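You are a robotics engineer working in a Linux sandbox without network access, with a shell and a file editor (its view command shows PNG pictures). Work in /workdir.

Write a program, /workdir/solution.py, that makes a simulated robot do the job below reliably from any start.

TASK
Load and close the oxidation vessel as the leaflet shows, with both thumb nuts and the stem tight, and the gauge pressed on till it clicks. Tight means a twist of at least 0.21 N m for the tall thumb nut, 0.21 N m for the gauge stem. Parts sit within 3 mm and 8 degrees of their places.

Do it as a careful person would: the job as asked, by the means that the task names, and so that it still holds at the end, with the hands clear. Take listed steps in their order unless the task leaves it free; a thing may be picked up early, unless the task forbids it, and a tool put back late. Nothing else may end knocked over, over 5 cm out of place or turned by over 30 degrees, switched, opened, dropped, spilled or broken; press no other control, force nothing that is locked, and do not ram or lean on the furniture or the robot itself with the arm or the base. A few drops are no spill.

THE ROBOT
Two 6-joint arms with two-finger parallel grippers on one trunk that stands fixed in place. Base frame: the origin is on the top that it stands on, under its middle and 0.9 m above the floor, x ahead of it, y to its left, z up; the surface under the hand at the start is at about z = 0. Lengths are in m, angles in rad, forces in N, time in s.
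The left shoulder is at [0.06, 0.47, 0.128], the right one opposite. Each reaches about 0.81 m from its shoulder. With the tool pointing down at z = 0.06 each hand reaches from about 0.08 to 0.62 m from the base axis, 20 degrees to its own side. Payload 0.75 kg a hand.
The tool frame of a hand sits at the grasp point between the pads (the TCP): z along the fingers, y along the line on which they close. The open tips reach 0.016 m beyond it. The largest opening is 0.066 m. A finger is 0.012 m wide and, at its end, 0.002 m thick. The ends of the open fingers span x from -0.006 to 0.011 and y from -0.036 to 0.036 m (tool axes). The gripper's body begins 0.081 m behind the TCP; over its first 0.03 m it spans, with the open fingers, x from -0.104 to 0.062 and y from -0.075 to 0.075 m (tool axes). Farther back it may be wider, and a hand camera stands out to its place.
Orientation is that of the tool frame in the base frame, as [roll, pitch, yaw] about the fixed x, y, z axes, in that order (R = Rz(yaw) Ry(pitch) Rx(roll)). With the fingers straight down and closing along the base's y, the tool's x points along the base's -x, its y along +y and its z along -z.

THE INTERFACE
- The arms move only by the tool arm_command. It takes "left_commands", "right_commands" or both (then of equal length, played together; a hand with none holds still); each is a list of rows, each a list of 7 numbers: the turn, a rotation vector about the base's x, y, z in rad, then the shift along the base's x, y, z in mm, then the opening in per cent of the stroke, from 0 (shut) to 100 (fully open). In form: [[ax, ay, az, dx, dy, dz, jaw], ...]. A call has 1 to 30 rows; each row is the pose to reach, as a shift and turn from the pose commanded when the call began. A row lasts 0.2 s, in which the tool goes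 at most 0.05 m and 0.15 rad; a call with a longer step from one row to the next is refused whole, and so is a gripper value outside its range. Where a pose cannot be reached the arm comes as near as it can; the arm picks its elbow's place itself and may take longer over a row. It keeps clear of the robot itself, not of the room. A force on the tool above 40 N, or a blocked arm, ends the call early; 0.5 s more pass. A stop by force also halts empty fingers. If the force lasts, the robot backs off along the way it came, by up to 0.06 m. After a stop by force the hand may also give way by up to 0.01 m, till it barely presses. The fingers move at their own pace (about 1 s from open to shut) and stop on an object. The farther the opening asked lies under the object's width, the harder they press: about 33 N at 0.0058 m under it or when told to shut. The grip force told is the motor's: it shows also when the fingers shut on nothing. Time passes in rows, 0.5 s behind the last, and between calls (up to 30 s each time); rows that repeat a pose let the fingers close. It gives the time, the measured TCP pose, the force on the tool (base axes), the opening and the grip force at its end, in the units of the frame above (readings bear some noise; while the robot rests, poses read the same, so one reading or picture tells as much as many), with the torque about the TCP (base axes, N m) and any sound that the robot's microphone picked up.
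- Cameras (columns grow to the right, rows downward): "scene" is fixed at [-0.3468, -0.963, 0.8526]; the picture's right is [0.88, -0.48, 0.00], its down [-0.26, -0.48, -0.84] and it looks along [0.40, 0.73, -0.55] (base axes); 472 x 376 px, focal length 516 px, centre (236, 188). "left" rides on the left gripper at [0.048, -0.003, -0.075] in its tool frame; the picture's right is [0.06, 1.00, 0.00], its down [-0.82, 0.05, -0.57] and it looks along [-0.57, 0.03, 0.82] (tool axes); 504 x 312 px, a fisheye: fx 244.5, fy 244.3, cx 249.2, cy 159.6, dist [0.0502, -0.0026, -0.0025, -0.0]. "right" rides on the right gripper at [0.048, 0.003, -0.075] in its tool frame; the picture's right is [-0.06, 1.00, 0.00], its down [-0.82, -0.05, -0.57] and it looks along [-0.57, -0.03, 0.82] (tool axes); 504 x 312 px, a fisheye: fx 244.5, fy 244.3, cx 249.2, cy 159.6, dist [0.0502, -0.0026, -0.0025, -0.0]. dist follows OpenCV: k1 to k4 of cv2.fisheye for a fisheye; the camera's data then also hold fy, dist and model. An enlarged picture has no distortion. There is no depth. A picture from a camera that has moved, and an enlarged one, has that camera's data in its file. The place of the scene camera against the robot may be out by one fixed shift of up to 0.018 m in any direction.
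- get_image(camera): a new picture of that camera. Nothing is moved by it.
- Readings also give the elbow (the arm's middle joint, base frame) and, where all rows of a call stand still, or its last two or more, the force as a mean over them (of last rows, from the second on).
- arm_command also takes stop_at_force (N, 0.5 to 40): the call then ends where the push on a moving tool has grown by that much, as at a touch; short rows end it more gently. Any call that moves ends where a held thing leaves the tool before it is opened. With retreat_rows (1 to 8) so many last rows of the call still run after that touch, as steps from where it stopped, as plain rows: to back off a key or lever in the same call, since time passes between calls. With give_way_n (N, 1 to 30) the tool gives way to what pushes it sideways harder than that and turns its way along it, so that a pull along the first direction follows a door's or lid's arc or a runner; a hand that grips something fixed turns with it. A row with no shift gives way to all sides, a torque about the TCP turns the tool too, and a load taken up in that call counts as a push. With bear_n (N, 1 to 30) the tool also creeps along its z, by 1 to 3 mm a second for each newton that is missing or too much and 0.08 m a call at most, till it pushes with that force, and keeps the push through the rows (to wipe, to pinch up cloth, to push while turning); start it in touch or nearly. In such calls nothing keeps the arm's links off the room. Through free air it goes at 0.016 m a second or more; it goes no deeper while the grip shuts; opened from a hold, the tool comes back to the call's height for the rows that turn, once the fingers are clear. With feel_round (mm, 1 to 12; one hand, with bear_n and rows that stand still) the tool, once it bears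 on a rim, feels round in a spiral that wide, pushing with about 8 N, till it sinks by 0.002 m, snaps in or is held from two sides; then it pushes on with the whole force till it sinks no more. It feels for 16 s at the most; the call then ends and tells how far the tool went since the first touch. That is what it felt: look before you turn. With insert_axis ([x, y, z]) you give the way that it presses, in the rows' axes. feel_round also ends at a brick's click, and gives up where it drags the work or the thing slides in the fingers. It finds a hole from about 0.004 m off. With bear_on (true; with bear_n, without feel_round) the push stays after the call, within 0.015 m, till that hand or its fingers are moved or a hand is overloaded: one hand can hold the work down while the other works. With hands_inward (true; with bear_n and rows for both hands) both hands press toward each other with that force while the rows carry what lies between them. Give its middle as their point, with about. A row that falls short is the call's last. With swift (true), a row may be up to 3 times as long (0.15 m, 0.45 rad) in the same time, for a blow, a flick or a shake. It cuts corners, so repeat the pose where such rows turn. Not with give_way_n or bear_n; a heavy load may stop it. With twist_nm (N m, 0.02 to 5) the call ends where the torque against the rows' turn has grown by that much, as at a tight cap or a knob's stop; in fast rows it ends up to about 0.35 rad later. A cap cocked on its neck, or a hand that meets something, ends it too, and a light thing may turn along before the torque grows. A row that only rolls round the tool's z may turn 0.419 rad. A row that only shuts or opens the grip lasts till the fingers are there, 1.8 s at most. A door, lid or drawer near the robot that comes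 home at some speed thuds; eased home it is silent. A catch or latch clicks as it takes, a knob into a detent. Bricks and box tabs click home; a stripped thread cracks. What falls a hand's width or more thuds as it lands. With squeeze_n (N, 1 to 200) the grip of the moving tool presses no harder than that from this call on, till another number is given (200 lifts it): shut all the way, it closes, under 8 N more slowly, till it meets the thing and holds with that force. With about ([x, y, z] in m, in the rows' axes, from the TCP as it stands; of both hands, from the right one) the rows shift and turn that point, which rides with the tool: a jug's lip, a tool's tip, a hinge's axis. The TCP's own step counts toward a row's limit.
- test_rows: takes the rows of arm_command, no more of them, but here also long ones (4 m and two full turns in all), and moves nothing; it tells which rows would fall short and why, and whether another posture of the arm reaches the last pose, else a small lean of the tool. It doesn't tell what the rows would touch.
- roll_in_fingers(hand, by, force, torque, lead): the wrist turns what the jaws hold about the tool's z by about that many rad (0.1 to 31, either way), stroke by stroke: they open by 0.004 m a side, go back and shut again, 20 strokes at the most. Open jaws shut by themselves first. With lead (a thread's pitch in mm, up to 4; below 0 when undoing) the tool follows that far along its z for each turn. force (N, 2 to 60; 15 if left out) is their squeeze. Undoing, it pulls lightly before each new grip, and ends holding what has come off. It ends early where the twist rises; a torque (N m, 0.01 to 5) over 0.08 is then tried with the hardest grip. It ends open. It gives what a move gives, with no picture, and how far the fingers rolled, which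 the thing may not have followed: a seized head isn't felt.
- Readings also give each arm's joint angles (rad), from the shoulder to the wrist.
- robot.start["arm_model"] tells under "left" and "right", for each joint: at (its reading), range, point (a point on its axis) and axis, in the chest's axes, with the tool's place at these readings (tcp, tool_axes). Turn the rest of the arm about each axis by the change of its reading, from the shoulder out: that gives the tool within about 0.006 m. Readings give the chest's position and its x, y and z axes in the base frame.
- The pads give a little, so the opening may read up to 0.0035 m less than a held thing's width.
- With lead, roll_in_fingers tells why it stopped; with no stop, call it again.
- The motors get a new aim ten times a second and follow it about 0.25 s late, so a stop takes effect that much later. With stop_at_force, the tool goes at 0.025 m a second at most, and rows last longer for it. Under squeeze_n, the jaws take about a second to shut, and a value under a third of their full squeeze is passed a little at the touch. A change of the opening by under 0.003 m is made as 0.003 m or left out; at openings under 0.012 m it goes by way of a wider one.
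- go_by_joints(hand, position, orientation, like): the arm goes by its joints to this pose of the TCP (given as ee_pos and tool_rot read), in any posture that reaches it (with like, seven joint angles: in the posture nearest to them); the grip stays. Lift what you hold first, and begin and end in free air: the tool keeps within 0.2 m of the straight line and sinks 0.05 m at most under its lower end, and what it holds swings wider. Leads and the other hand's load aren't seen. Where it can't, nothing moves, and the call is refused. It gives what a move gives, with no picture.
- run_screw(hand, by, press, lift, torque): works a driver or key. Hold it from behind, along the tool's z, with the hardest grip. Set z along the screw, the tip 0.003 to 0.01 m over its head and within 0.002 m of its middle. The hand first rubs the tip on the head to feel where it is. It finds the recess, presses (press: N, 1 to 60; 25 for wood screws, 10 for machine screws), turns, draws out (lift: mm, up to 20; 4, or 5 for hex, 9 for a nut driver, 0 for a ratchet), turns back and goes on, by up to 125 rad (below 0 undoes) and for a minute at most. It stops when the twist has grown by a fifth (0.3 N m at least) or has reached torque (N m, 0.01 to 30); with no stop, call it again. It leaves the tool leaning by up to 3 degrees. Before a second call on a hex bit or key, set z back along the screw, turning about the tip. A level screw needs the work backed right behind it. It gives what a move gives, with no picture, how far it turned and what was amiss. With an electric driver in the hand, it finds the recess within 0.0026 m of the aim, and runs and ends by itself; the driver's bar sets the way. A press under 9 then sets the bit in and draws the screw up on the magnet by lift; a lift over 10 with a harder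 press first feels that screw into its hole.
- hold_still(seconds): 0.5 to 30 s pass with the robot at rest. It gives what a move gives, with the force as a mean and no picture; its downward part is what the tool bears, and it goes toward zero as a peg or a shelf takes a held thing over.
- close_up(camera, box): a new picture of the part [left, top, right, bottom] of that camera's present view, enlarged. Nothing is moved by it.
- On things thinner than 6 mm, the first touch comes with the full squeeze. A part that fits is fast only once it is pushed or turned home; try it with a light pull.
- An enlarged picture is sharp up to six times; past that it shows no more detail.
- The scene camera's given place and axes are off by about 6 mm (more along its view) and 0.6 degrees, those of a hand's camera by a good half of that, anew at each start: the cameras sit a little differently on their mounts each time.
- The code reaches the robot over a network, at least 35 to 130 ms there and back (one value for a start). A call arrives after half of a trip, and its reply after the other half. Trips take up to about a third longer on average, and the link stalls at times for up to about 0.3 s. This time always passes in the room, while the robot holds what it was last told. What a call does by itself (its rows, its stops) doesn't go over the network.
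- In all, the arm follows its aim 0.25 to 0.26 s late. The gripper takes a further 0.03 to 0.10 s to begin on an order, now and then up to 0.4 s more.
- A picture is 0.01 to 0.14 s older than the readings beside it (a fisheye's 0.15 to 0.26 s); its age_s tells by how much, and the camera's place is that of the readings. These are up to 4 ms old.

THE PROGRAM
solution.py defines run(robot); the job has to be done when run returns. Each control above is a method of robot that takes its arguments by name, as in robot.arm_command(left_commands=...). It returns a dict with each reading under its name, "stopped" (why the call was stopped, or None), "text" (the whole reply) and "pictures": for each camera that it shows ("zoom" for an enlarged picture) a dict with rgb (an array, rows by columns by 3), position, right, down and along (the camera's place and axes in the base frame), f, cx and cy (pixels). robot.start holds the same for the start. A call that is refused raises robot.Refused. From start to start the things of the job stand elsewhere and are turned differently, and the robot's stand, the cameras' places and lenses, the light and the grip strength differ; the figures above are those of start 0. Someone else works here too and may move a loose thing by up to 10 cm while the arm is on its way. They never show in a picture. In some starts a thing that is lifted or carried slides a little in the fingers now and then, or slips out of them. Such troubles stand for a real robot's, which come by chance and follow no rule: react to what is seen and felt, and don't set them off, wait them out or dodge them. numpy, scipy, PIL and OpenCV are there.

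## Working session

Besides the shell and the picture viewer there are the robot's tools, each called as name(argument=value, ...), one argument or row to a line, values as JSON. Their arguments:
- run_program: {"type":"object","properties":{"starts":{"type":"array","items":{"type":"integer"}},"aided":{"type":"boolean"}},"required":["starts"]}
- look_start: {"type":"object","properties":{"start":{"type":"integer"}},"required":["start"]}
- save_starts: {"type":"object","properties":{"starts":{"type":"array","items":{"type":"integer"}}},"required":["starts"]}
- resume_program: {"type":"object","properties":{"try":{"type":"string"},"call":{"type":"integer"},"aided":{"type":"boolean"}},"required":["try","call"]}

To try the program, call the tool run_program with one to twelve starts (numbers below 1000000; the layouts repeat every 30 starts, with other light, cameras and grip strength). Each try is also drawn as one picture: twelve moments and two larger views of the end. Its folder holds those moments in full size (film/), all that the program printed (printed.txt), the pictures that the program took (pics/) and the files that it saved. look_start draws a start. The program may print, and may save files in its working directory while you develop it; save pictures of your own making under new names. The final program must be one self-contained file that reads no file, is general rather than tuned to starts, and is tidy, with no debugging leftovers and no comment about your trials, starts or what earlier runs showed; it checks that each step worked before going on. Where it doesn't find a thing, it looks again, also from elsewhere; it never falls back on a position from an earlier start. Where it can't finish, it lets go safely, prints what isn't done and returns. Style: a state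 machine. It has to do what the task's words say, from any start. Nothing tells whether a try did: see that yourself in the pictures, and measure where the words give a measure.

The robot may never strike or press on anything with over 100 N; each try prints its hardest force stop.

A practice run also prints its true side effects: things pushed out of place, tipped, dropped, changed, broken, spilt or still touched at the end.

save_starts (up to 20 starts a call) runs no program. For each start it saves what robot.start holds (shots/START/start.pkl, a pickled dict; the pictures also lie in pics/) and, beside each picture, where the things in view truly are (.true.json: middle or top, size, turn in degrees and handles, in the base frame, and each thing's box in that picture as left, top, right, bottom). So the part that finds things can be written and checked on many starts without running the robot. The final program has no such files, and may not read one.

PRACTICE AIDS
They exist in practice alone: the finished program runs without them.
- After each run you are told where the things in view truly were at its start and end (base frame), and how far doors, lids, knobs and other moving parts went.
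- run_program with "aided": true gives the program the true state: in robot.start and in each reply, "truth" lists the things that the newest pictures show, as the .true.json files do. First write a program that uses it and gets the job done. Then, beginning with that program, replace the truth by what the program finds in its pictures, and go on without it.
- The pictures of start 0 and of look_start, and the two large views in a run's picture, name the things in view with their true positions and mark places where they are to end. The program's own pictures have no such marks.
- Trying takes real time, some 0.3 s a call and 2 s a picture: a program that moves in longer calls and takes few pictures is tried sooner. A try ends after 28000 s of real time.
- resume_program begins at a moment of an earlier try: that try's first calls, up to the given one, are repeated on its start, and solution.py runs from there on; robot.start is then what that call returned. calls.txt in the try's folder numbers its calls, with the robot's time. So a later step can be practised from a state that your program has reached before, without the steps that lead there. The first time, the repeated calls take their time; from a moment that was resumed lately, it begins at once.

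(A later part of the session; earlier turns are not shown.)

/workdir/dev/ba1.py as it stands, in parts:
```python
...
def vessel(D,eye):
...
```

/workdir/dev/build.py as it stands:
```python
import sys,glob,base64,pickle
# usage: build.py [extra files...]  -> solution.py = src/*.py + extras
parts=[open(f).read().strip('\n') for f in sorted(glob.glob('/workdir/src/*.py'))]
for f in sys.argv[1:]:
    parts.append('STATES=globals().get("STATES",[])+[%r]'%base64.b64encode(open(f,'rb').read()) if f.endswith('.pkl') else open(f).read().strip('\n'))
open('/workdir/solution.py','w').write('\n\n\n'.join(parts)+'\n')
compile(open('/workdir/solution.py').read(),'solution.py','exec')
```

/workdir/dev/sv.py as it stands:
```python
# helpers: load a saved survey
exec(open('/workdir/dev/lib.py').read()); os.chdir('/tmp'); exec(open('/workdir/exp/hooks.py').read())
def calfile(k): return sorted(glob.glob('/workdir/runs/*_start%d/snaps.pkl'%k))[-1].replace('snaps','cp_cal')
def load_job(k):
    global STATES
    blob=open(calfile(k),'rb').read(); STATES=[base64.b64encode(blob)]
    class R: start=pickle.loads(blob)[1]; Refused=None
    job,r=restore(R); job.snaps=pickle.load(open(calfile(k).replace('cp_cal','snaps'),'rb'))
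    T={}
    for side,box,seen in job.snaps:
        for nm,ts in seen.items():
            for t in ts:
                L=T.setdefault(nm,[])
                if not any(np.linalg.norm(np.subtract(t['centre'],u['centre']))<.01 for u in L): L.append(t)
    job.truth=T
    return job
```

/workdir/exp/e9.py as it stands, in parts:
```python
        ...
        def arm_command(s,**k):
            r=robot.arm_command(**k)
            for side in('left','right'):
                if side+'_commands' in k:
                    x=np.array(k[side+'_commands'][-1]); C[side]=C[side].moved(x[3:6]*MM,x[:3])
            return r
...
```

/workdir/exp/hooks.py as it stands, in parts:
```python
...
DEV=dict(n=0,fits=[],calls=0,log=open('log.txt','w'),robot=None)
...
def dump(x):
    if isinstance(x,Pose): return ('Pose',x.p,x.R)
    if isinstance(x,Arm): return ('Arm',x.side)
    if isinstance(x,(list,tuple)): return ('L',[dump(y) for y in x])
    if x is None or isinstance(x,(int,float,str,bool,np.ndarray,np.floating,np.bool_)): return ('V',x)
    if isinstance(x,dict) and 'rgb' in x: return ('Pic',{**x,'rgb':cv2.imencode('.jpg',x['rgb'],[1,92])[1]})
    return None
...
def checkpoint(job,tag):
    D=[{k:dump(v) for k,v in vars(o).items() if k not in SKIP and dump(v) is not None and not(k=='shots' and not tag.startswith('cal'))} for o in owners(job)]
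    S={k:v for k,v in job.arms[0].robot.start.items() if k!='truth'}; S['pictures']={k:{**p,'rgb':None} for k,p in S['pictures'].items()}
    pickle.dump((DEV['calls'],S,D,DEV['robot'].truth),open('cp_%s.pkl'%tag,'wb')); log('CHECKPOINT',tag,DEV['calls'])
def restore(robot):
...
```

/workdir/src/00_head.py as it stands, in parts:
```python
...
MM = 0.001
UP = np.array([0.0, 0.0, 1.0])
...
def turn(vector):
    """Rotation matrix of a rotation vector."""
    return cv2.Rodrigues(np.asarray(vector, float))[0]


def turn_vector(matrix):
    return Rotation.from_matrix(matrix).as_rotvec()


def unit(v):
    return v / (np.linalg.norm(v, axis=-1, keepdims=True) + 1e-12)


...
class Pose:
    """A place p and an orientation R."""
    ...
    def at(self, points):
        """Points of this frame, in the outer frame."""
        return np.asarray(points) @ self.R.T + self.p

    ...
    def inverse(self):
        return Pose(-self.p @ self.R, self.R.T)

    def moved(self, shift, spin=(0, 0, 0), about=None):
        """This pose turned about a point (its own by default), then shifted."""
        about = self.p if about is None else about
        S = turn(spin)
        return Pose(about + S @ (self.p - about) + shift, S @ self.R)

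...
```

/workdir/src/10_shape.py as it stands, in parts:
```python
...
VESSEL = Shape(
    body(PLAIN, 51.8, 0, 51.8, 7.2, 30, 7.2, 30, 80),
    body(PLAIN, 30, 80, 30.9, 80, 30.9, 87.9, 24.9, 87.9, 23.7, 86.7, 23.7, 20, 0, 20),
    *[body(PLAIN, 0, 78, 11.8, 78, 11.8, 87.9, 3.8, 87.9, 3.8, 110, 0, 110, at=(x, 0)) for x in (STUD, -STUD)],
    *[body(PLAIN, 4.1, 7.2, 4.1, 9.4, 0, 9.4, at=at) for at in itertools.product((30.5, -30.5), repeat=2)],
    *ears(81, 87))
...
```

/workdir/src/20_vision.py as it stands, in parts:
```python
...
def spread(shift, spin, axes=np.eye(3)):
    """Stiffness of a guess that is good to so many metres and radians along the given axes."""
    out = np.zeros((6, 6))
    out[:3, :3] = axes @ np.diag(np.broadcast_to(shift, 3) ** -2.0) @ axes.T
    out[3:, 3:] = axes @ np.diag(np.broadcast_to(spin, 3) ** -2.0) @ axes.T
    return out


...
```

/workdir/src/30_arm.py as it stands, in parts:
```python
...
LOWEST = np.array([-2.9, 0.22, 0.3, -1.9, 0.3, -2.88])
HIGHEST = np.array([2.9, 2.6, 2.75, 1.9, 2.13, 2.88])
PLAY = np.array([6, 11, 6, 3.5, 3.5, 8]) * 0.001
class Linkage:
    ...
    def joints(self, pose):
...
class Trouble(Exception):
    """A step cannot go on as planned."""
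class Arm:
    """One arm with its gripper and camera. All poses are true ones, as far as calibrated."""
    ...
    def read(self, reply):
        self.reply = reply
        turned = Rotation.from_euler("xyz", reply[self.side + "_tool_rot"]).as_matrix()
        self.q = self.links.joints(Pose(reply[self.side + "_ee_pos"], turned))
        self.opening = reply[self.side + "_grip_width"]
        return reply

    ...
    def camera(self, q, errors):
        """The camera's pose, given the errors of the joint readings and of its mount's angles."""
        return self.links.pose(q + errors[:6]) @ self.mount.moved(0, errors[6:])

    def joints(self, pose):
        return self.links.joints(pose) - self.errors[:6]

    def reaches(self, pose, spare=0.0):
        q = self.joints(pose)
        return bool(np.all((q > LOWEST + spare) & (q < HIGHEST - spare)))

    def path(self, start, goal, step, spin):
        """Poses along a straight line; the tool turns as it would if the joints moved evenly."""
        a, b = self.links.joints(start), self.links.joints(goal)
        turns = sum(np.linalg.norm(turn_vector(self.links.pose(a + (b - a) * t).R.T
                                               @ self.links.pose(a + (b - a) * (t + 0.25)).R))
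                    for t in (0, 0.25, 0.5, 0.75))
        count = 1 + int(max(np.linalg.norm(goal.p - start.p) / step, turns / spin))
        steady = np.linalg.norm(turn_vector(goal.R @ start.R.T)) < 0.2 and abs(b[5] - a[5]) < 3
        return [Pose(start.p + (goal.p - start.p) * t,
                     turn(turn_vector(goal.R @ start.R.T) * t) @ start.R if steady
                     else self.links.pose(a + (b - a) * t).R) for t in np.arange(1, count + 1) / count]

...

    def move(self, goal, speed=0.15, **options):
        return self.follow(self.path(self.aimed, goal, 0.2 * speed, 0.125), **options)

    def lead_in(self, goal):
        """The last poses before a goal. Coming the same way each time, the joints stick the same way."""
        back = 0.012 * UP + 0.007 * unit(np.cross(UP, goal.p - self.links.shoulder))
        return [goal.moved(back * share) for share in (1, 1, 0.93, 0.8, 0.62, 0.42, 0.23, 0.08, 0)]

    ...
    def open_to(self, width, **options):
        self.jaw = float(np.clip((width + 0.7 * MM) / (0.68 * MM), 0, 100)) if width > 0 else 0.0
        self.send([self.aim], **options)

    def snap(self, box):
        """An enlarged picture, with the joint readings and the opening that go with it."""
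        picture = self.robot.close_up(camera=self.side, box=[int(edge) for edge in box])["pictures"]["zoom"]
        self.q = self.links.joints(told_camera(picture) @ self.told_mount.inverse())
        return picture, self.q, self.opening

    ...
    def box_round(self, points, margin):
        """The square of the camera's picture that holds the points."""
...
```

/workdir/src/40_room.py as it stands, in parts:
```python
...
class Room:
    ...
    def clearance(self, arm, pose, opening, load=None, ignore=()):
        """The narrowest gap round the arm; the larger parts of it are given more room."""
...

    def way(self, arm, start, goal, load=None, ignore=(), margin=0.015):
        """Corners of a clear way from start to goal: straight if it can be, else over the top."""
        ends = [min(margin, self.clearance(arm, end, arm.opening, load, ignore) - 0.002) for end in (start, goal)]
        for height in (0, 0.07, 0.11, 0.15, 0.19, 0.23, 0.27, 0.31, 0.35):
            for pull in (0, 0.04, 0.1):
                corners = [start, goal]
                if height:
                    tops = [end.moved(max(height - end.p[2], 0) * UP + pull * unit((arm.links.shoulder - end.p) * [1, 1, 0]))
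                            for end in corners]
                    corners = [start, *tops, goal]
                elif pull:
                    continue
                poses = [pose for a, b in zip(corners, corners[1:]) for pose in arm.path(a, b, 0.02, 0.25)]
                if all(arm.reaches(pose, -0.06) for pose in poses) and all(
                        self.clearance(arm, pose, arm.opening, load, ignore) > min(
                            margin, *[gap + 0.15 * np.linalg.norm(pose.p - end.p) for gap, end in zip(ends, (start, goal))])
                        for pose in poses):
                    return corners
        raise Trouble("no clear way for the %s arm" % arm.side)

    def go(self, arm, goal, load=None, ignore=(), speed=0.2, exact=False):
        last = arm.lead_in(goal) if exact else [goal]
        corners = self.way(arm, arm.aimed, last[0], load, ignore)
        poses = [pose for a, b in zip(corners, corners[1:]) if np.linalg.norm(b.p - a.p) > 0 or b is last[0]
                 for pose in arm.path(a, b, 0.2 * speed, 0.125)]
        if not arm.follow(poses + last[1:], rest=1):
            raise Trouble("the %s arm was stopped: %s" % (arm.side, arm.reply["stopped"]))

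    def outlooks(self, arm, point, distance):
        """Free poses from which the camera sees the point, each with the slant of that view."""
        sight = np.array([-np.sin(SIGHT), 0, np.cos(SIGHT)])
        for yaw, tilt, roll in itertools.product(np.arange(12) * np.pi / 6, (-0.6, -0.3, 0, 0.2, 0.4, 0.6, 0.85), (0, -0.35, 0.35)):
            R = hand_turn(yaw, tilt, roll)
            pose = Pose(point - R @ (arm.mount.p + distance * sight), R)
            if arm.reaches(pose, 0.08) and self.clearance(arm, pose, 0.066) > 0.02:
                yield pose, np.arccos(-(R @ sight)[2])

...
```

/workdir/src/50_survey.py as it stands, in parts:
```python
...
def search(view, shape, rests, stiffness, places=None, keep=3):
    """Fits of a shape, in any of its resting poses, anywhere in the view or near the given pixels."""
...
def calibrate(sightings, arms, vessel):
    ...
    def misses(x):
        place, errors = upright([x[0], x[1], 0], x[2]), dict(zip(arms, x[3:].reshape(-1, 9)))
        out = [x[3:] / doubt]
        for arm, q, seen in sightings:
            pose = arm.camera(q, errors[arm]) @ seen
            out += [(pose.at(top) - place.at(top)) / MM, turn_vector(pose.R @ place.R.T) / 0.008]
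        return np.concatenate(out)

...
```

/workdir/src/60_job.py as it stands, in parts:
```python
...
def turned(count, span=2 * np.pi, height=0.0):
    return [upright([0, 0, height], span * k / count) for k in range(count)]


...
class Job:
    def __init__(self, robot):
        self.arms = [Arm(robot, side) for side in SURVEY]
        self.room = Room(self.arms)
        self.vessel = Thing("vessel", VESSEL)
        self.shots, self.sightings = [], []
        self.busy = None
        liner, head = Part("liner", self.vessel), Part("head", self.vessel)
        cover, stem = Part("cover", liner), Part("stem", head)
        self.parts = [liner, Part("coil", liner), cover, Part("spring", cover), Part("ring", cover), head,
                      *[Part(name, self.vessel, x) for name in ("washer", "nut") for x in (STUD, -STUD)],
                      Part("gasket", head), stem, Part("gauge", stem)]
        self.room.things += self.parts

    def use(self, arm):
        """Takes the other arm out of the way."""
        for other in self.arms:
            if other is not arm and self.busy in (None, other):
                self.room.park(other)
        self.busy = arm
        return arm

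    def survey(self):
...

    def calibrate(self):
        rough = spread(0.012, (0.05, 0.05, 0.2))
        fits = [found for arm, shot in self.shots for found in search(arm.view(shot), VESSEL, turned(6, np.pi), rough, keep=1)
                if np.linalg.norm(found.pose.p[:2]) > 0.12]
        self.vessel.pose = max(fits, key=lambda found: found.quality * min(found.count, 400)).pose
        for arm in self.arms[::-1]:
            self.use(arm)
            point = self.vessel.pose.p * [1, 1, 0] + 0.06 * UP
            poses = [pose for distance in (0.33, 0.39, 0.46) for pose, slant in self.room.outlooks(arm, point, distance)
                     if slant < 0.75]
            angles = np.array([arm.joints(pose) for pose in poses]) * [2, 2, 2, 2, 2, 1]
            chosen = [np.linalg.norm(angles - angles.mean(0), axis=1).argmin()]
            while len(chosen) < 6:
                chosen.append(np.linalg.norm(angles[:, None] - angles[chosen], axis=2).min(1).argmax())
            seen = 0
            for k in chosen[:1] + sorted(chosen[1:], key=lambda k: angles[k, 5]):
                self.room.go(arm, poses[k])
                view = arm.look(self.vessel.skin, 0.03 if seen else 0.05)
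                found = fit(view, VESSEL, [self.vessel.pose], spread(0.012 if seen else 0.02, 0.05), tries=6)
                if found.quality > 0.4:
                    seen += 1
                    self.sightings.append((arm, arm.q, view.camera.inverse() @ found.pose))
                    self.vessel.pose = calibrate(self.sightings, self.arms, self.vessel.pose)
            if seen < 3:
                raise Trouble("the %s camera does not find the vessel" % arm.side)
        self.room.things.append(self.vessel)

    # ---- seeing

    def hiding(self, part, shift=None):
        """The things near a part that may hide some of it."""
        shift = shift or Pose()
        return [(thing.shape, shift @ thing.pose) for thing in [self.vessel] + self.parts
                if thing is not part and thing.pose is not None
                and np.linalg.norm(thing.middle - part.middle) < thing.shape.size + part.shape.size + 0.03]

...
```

View /workdir/view/m.png

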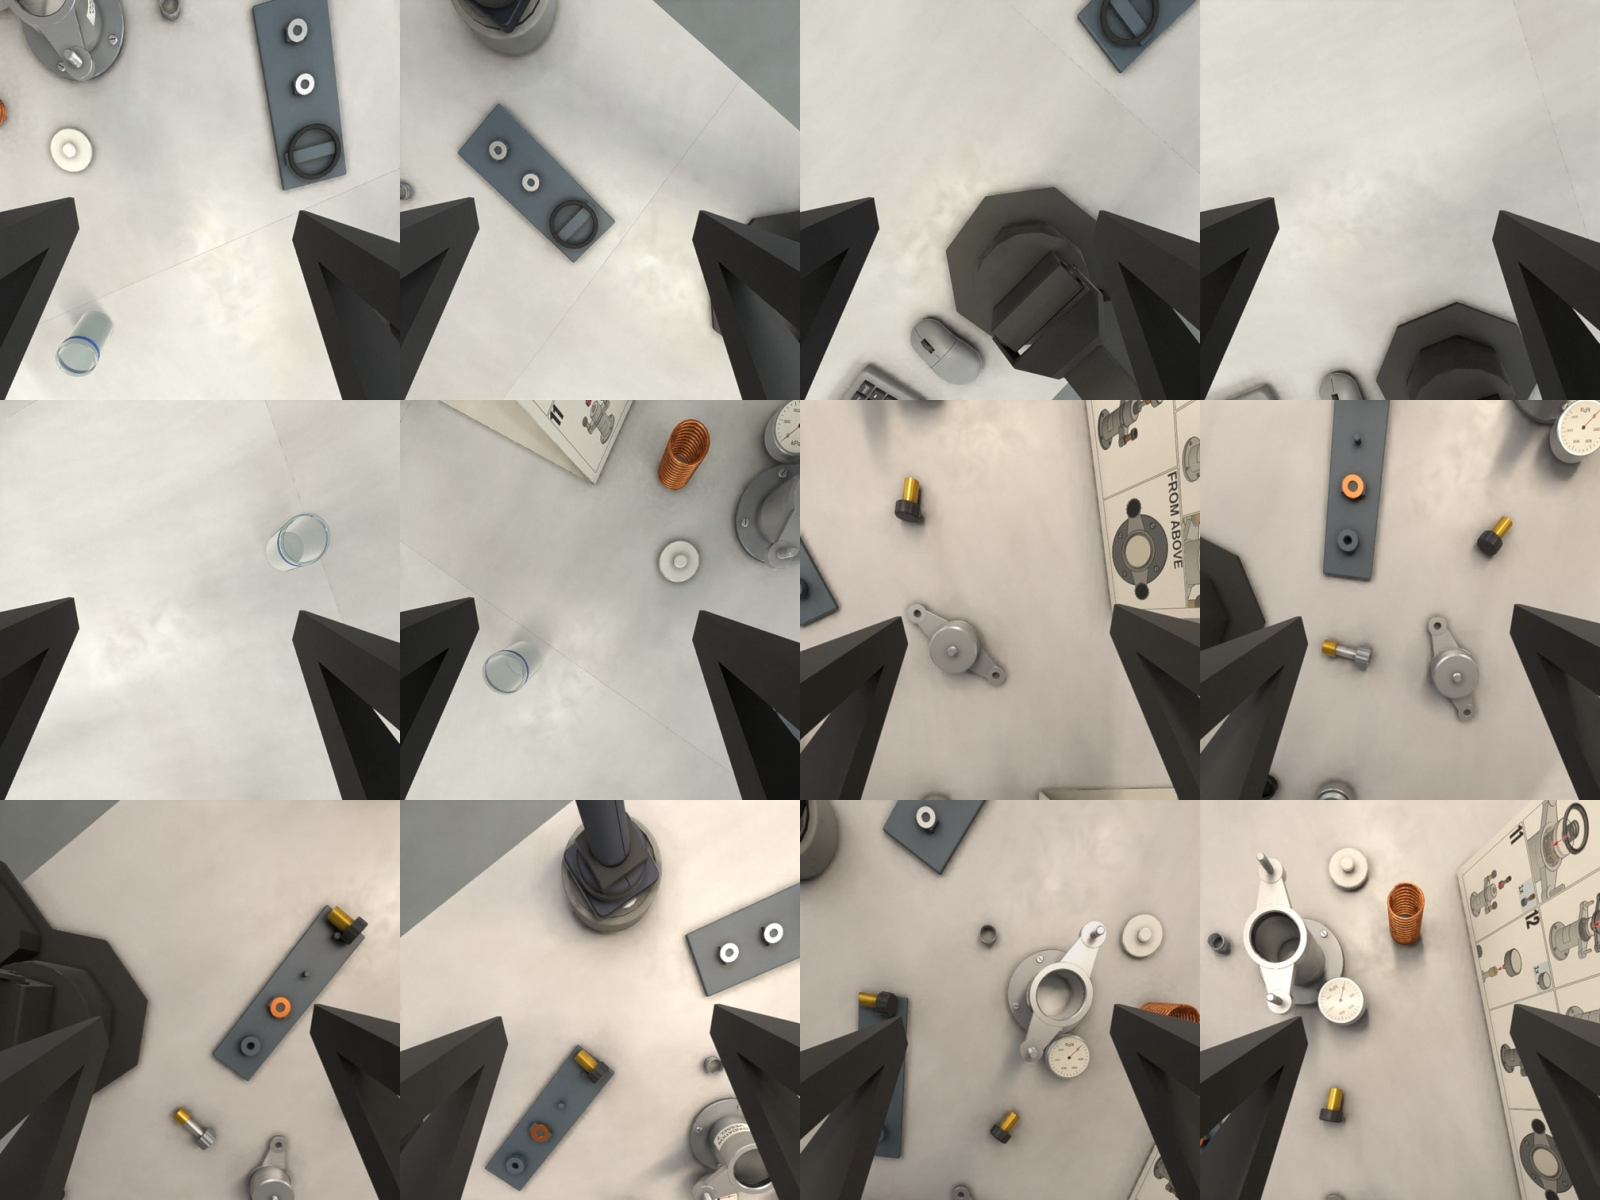

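```bash
cd /workdir && python - <<'EOF'
import re
s=open('src/30_arm.py').read()
a=s.index("    def path(self"); b=s.index("    def move(self")
s=s[:a]+'''    def nearest(self, pose):
        """The pose itself, or the one next to it that the joints allow."""
        return self.links.pose(np.clip(self.joints(pose), LOWEST - 0.04, HIGHEST + 0.04) + self.errors[:6])

    def path(self, start, goal, step, spin, straight=True):
        """Poses from start to goal, along a straight line or as if the joints moved evenly."""
        a, b = self.links.joints(start), self.links.joints(goal)
        marks = [self.links.pose(q) for q in np.linspace(a, b, 5)]
        count = 1 + int(4 * max(max(np.linalg.norm(y.p - x.p) / step, np.linalg.norm(turn_vector(y.R @ x.R.T)) / spin)
                                for x, y in zip(marks, marks[1:])))
        shares = np.arange(1, count + 1) / count
        poses = [self.links.pose(a + (b - a) * t) for t in shares]
        if not straight:
            return poses
        spun = turn_vector(goal.R @ start.R.T)
        steady = np.linalg.norm(spun) < 0.2 and abs(b[5] - a[5]) < 3
        return [Pose(start.p + (goal.p - start.p) * t, turn(spun * t) @ start.R if steady else pose.R)
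                for t, pose in zip(shares, poses)]

    def order(self, q):
        """What the motors must be told for the joints to rest at q, against weight and friction."""
        forearm = np.cos(q[2] - q[1])
        return q + PLAY * self.slack + [0, 0.024 * np.cos(q[1]) + 0.006 * forearm, -0.01 * forearm, 0, 0, 0]

    def send(self, orders, **options):
        """Sends joint orders as rows, the first being the one in force; False if the robot stopped early."""
        here, *poses = map(self.links.pose, orders)
        rows = [[*turn_vector(pose.R @ here.R.T).tolist(), *((pose.p - here.p) / MM).tolist(), self.jaw]
                for pose in poses]
        self.read(self.robot.arm_command(**{self.side + "_commands": rows}, **options))
        if self.reply["stopped"]:
            self.aim = self.q
        return not self.reply["stopped"]

    def follow(self, poses, trust=1.0, rest=0, **options):
        """Runs through the poses; False if the robot stopped early.

        trust is the share of the final miss that later moves make up for: none where the tool may touch.
        """
        orders = [self.order(self.aim)]
        for q in map(self.joints, poses):
            self.slack, self.aim = np.clip(self.slack + (q - self.aim) / 0.003, -1, 1), q
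            a, b = self.links.pose(orders[-1]), self.links.pose(self.order(q))
            parts = 1 + int(max(np.linalg.norm(b.p - a.p) / 0.047, np.linalg.norm(turn_vector(b.R @ a.R.T)) / 0.138))
            orders += list(np.linspace(orders[-1], self.order(q), parts + 1)[1:])
        orders += orders[-1:] * rest
        if not all(self.send(orders[first:first + 31], **options) for first in range(0, len(orders) - 1, 30)):
            return False
        self.aim = self.aim + trust * (self.q - self.aim)
        return True

'''+s[b:]
s=s.replace("self.send([self.aim], **options)","self.send([self.aim] * 2, **options)")
open('src/30_arm.py','w').write(s)

s=open('src/40_room.py').read()
a=s.index("    def way(self"); b=s.index("    def outlooks(self")
s=s[:a]+'''    def way(self, arm, start, goal, load=None, ignore=(), margin=0.015):
        """The legs of a clear way from start to goal: direct if it can be, else over the top."""
        ends = [(end.p, self.clearance(arm, end, arm.opening, load, ignore) - 0.002) for end in (start, goal)]
        ways = [[(start, goal, straight)] for straight in (True, False)]
        for height, pull in itertools.product(np.arange(0.07, 0.44, 0.04), (0, 0.04, 0.1)):
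            a, b = (arm.nearest(end.moved(max(height - end.p[2], 0) * UP
                                          + pull * unit((arm.links.shoulder - end.p) * [1, 1, 0])))
                    for end in (start, goal))
            ways.append([(start, a, True), (a, b, False), (b, goal, True)])
        for legs in ways:
            poses = [pose for a, b, straight in legs for pose in arm.path(a, b, 0.02, 0.25, straight)]
            if all(arm.reaches(pose, -0.07) for pose in poses) and all(
                    self.clearance(arm, pose, arm.opening, load, ignore)
                    > min(margin, *[gap + 0.15 * np.linalg.norm(pose.p - end) for end, gap in ends]) for pose in poses):
                return [leg for leg in legs if leg is legs[-1] or np.linalg.norm(leg[1].p - leg[0].p) > 1e-4
                        or not leg[2]]
        raise Trouble("no clear way for the %s arm" % arm.side)

    def go(self, arm, goal, load=None, ignore=(), speed=0.2, exact=False):
        last = arm.lead_in(goal) if exact else [goal]
        poses = [pose for a, b, straight in self.way(arm, arm.aimed, last[0], load, ignore)
                 for pose in arm.path(a, b, 0.2 * speed, 0.13, straight)]
        if not arm.follow(poses + last[1:], rest=1):
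            raise Trouble("the %s arm was stopped: %s" % (arm.side, arm.reply["stopped"]))

'''+s[b:]
open('src/40_room.py','w').write(s)

s=open('src/50_survey.py').read()
s=s.replace('''        for arm, q, seen in sightings:
            pose = arm.camera(q, errors[arm]) @ seen
            out += [(pose.at(top) - place.at(top)) / MM, turn_vector(pose.R @ place.R.T) / 0.008]''','''        for arm, q, seen, blur in sightings:
            pose = arm.camera(q, errors[arm]) @ seen
            out += [(pose.at(top) - place.at(top)) / (blur * MM), turn_vector(pose.R @ place.R.T) / (blur * 0.008)]''')
open('src/50_survey.py','w').write(s)

s=open('src/60_job.py').read()
a=s.index("    def calibrate(self)"); b=s.index("    # ---- seeing")
s=s[:a]+'''    def sight_vessel(self, arm, shot, blur):
        """Adds a picture of the vessel to the calibration; False if it does not show it well."""
        view, known = arm.view(shot), sum(sighting[0] is arm for sighting in self.sightings)
        found = fit(view, VESSEL, [self.vessel.pose], spread(0.03 / (1 + known) ** 0.6, 0.06), tries=8)
        if found.quality < 0.48 or found.count < 200:
            return False
        self.sightings.append((arm, shot[1], view.camera.inverse() @ found.pose, blur))
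        self.vessel.pose = calibrate(self.sightings, self.arms, self.vessel.pose)
        return True

    def find_vessel(self):
        rough = spread(0.02, (0.06, 0.06, 0.2))
        fits = [(found.quality * min(found.count, 300), found.pose, arm, shot) for arm, shot in self.shots
                for found in search(arm.view(shot), VESSEL, turned(6, np.pi), rough, keep=1)
                if np.linalg.norm(found.pose.p[:2]) > 0.12]
        fits.sort(key=lambda entry: -entry[0])
        self.vessel.pose = fits[0][1]
        for _, pose, arm, shot in fits:
            if np.linalg.norm(pose.p - self.vessel.pose.p) < 0.09:
                self.sight_vessel(arm, shot, 2.5)

    def calibrate(self, arm):
        """Looks at the vessel in postures that differ as much as they can."""
        self.use(arm)
        point = self.vessel.pose.p * [1, 1, 0] + 0.06 * UP
        poses = [pose for distance in (0.33, 0.39, 0.46) for pose, slant in self.room.outlooks(arm, point, distance)
                 if slant < 0.75]
        angles = np.array([arm.joints(pose) for pose in poses]) * [2, 2, 2, 2, 2, 1]
        chosen = [np.linalg.norm(angles - angles.mean(0), axis=1).argmin()]
        while len(chosen) < 9:
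            chosen.append(np.linalg.norm(angles[:, None] - angles[chosen], axis=2).min(1).argmax())
        seen = 0
        for k in chosen[:1] + sorted(chosen[1:6], key=lambda k: angles[k, 5]) + chosen[6:]:
            if seen < 6:
                self.room.go(arm, poses[k])
                seen += self.sight_vessel(arm, arm.snap(arm.box_round(self.vessel.skin, 0.03 if seen else 0.055)), 1)
        if seen < 3:
            raise Trouble("the %s camera does not find the vessel" % arm.side)

'''+s[b:]
s=s.replace('''        self.room.things += self.parts''','''        self.room.things += [self.vessel] + self.parts''')
open('src/60_job.py','w').write(s)
EOF
cat > /tmp/a.py <<'EOF'
exec(open('/workdir/dev/sv.py').read())
fit=_fit
for k in range(12):
    job=load_job(k); old=[a.errors for a in job.arms]; V=job.vessel.pose; t=time.time()
    job.sightings=[]
    for a in job.arms: a.errors=np.zeros(9)
    job.find_vessel()
    # disagreement at table level
    d=[]
    for a,o in zip(job.arms,old):
        d.append(max(np.linalg.norm(a.camera(s[1],o).at([0,0,.42])-a.camera(s[1],a.errors).at([0,0,.42])) for b,s in job.shots if b is a)*1000)
    print(k,[sum(s[0] is a for s in job.sightings) for a in job.arms],(job.vessel.pose.p-V.p)[:2]*1000,np.round(d),round(time.time()-t,1))
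EOF
python /tmp/a.py
```

```text
0 [0, 1] [3.4666 1.5676] [21.  7.] 12.9
1 [1, 1] [ 4.2887 -3.6446] [8. 9.] 12.0
2 [2, 2] [-1.546   1.6682] [3. 3.] 12.9
3 [2, 2] [-1.6773  5.8031] [9. 6.] 13.6
4 [1, 2] [-5.4305  4.787 ] [9. 8.] 13.6
5 [2, 2] [ 4.3278 -2.5115] [6. 6.] 13.0
6 [2, 2] [ 2.9314 -2.1731] [5. 2.] 12.9
7 [0, 2] [-9.0451 10.8115] [19. 13.] 13.3
8 [2, 3] [11.089  -3.3116] [19. 12.] 13.1
9 [0, 1] [ 6.5108 10.0547] [17.  9.] 11.9
10 [1, 3] [-4.1979  8.0495] [10.  9.] 13.0
11 [0, 2] [ 9.1665 -4.647 ] [32.  9.] 12.6
```

```bash
cd /workdir && cat > exp/e11.py <<'EOF'
_snap=Arm.snap
def snap(self,box):
    s=_snap(self,box); DEV.setdefault('snaps',[]).append((self.side,tuple(box),DEV['robot'].latest)); return s
Arm.snap=snap
_send=Arm.send
def send(self,orders,**k):
    ok=_send(self,orders,**k); DEV.setdefault('sends',[]).append((self.side,orders[0],orders[-1],self.slack,self.q,ok)); return ok
Arm.send=send
def run(robot):
    job,r=restore(robot); t=time.process_time()
    try:
        job.survey(); job.find_vessel()
        for a in job.arms[::-1]: job.calibrate(a)
    except Trouble as e: print('TROUBLE',e)
    pickle.dump(DEV['snaps'],open('snaps.pkl','wb')); pickle.dump(DEV['sends'],open('sends.pkl','wb'))
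    checkpoint(job,'cal'); print(len(job.sightings),job.vessel.pose.p)
EOF
python dev/build.py exp/hooks.py exp/e11.py
```

```text
(no output)
```

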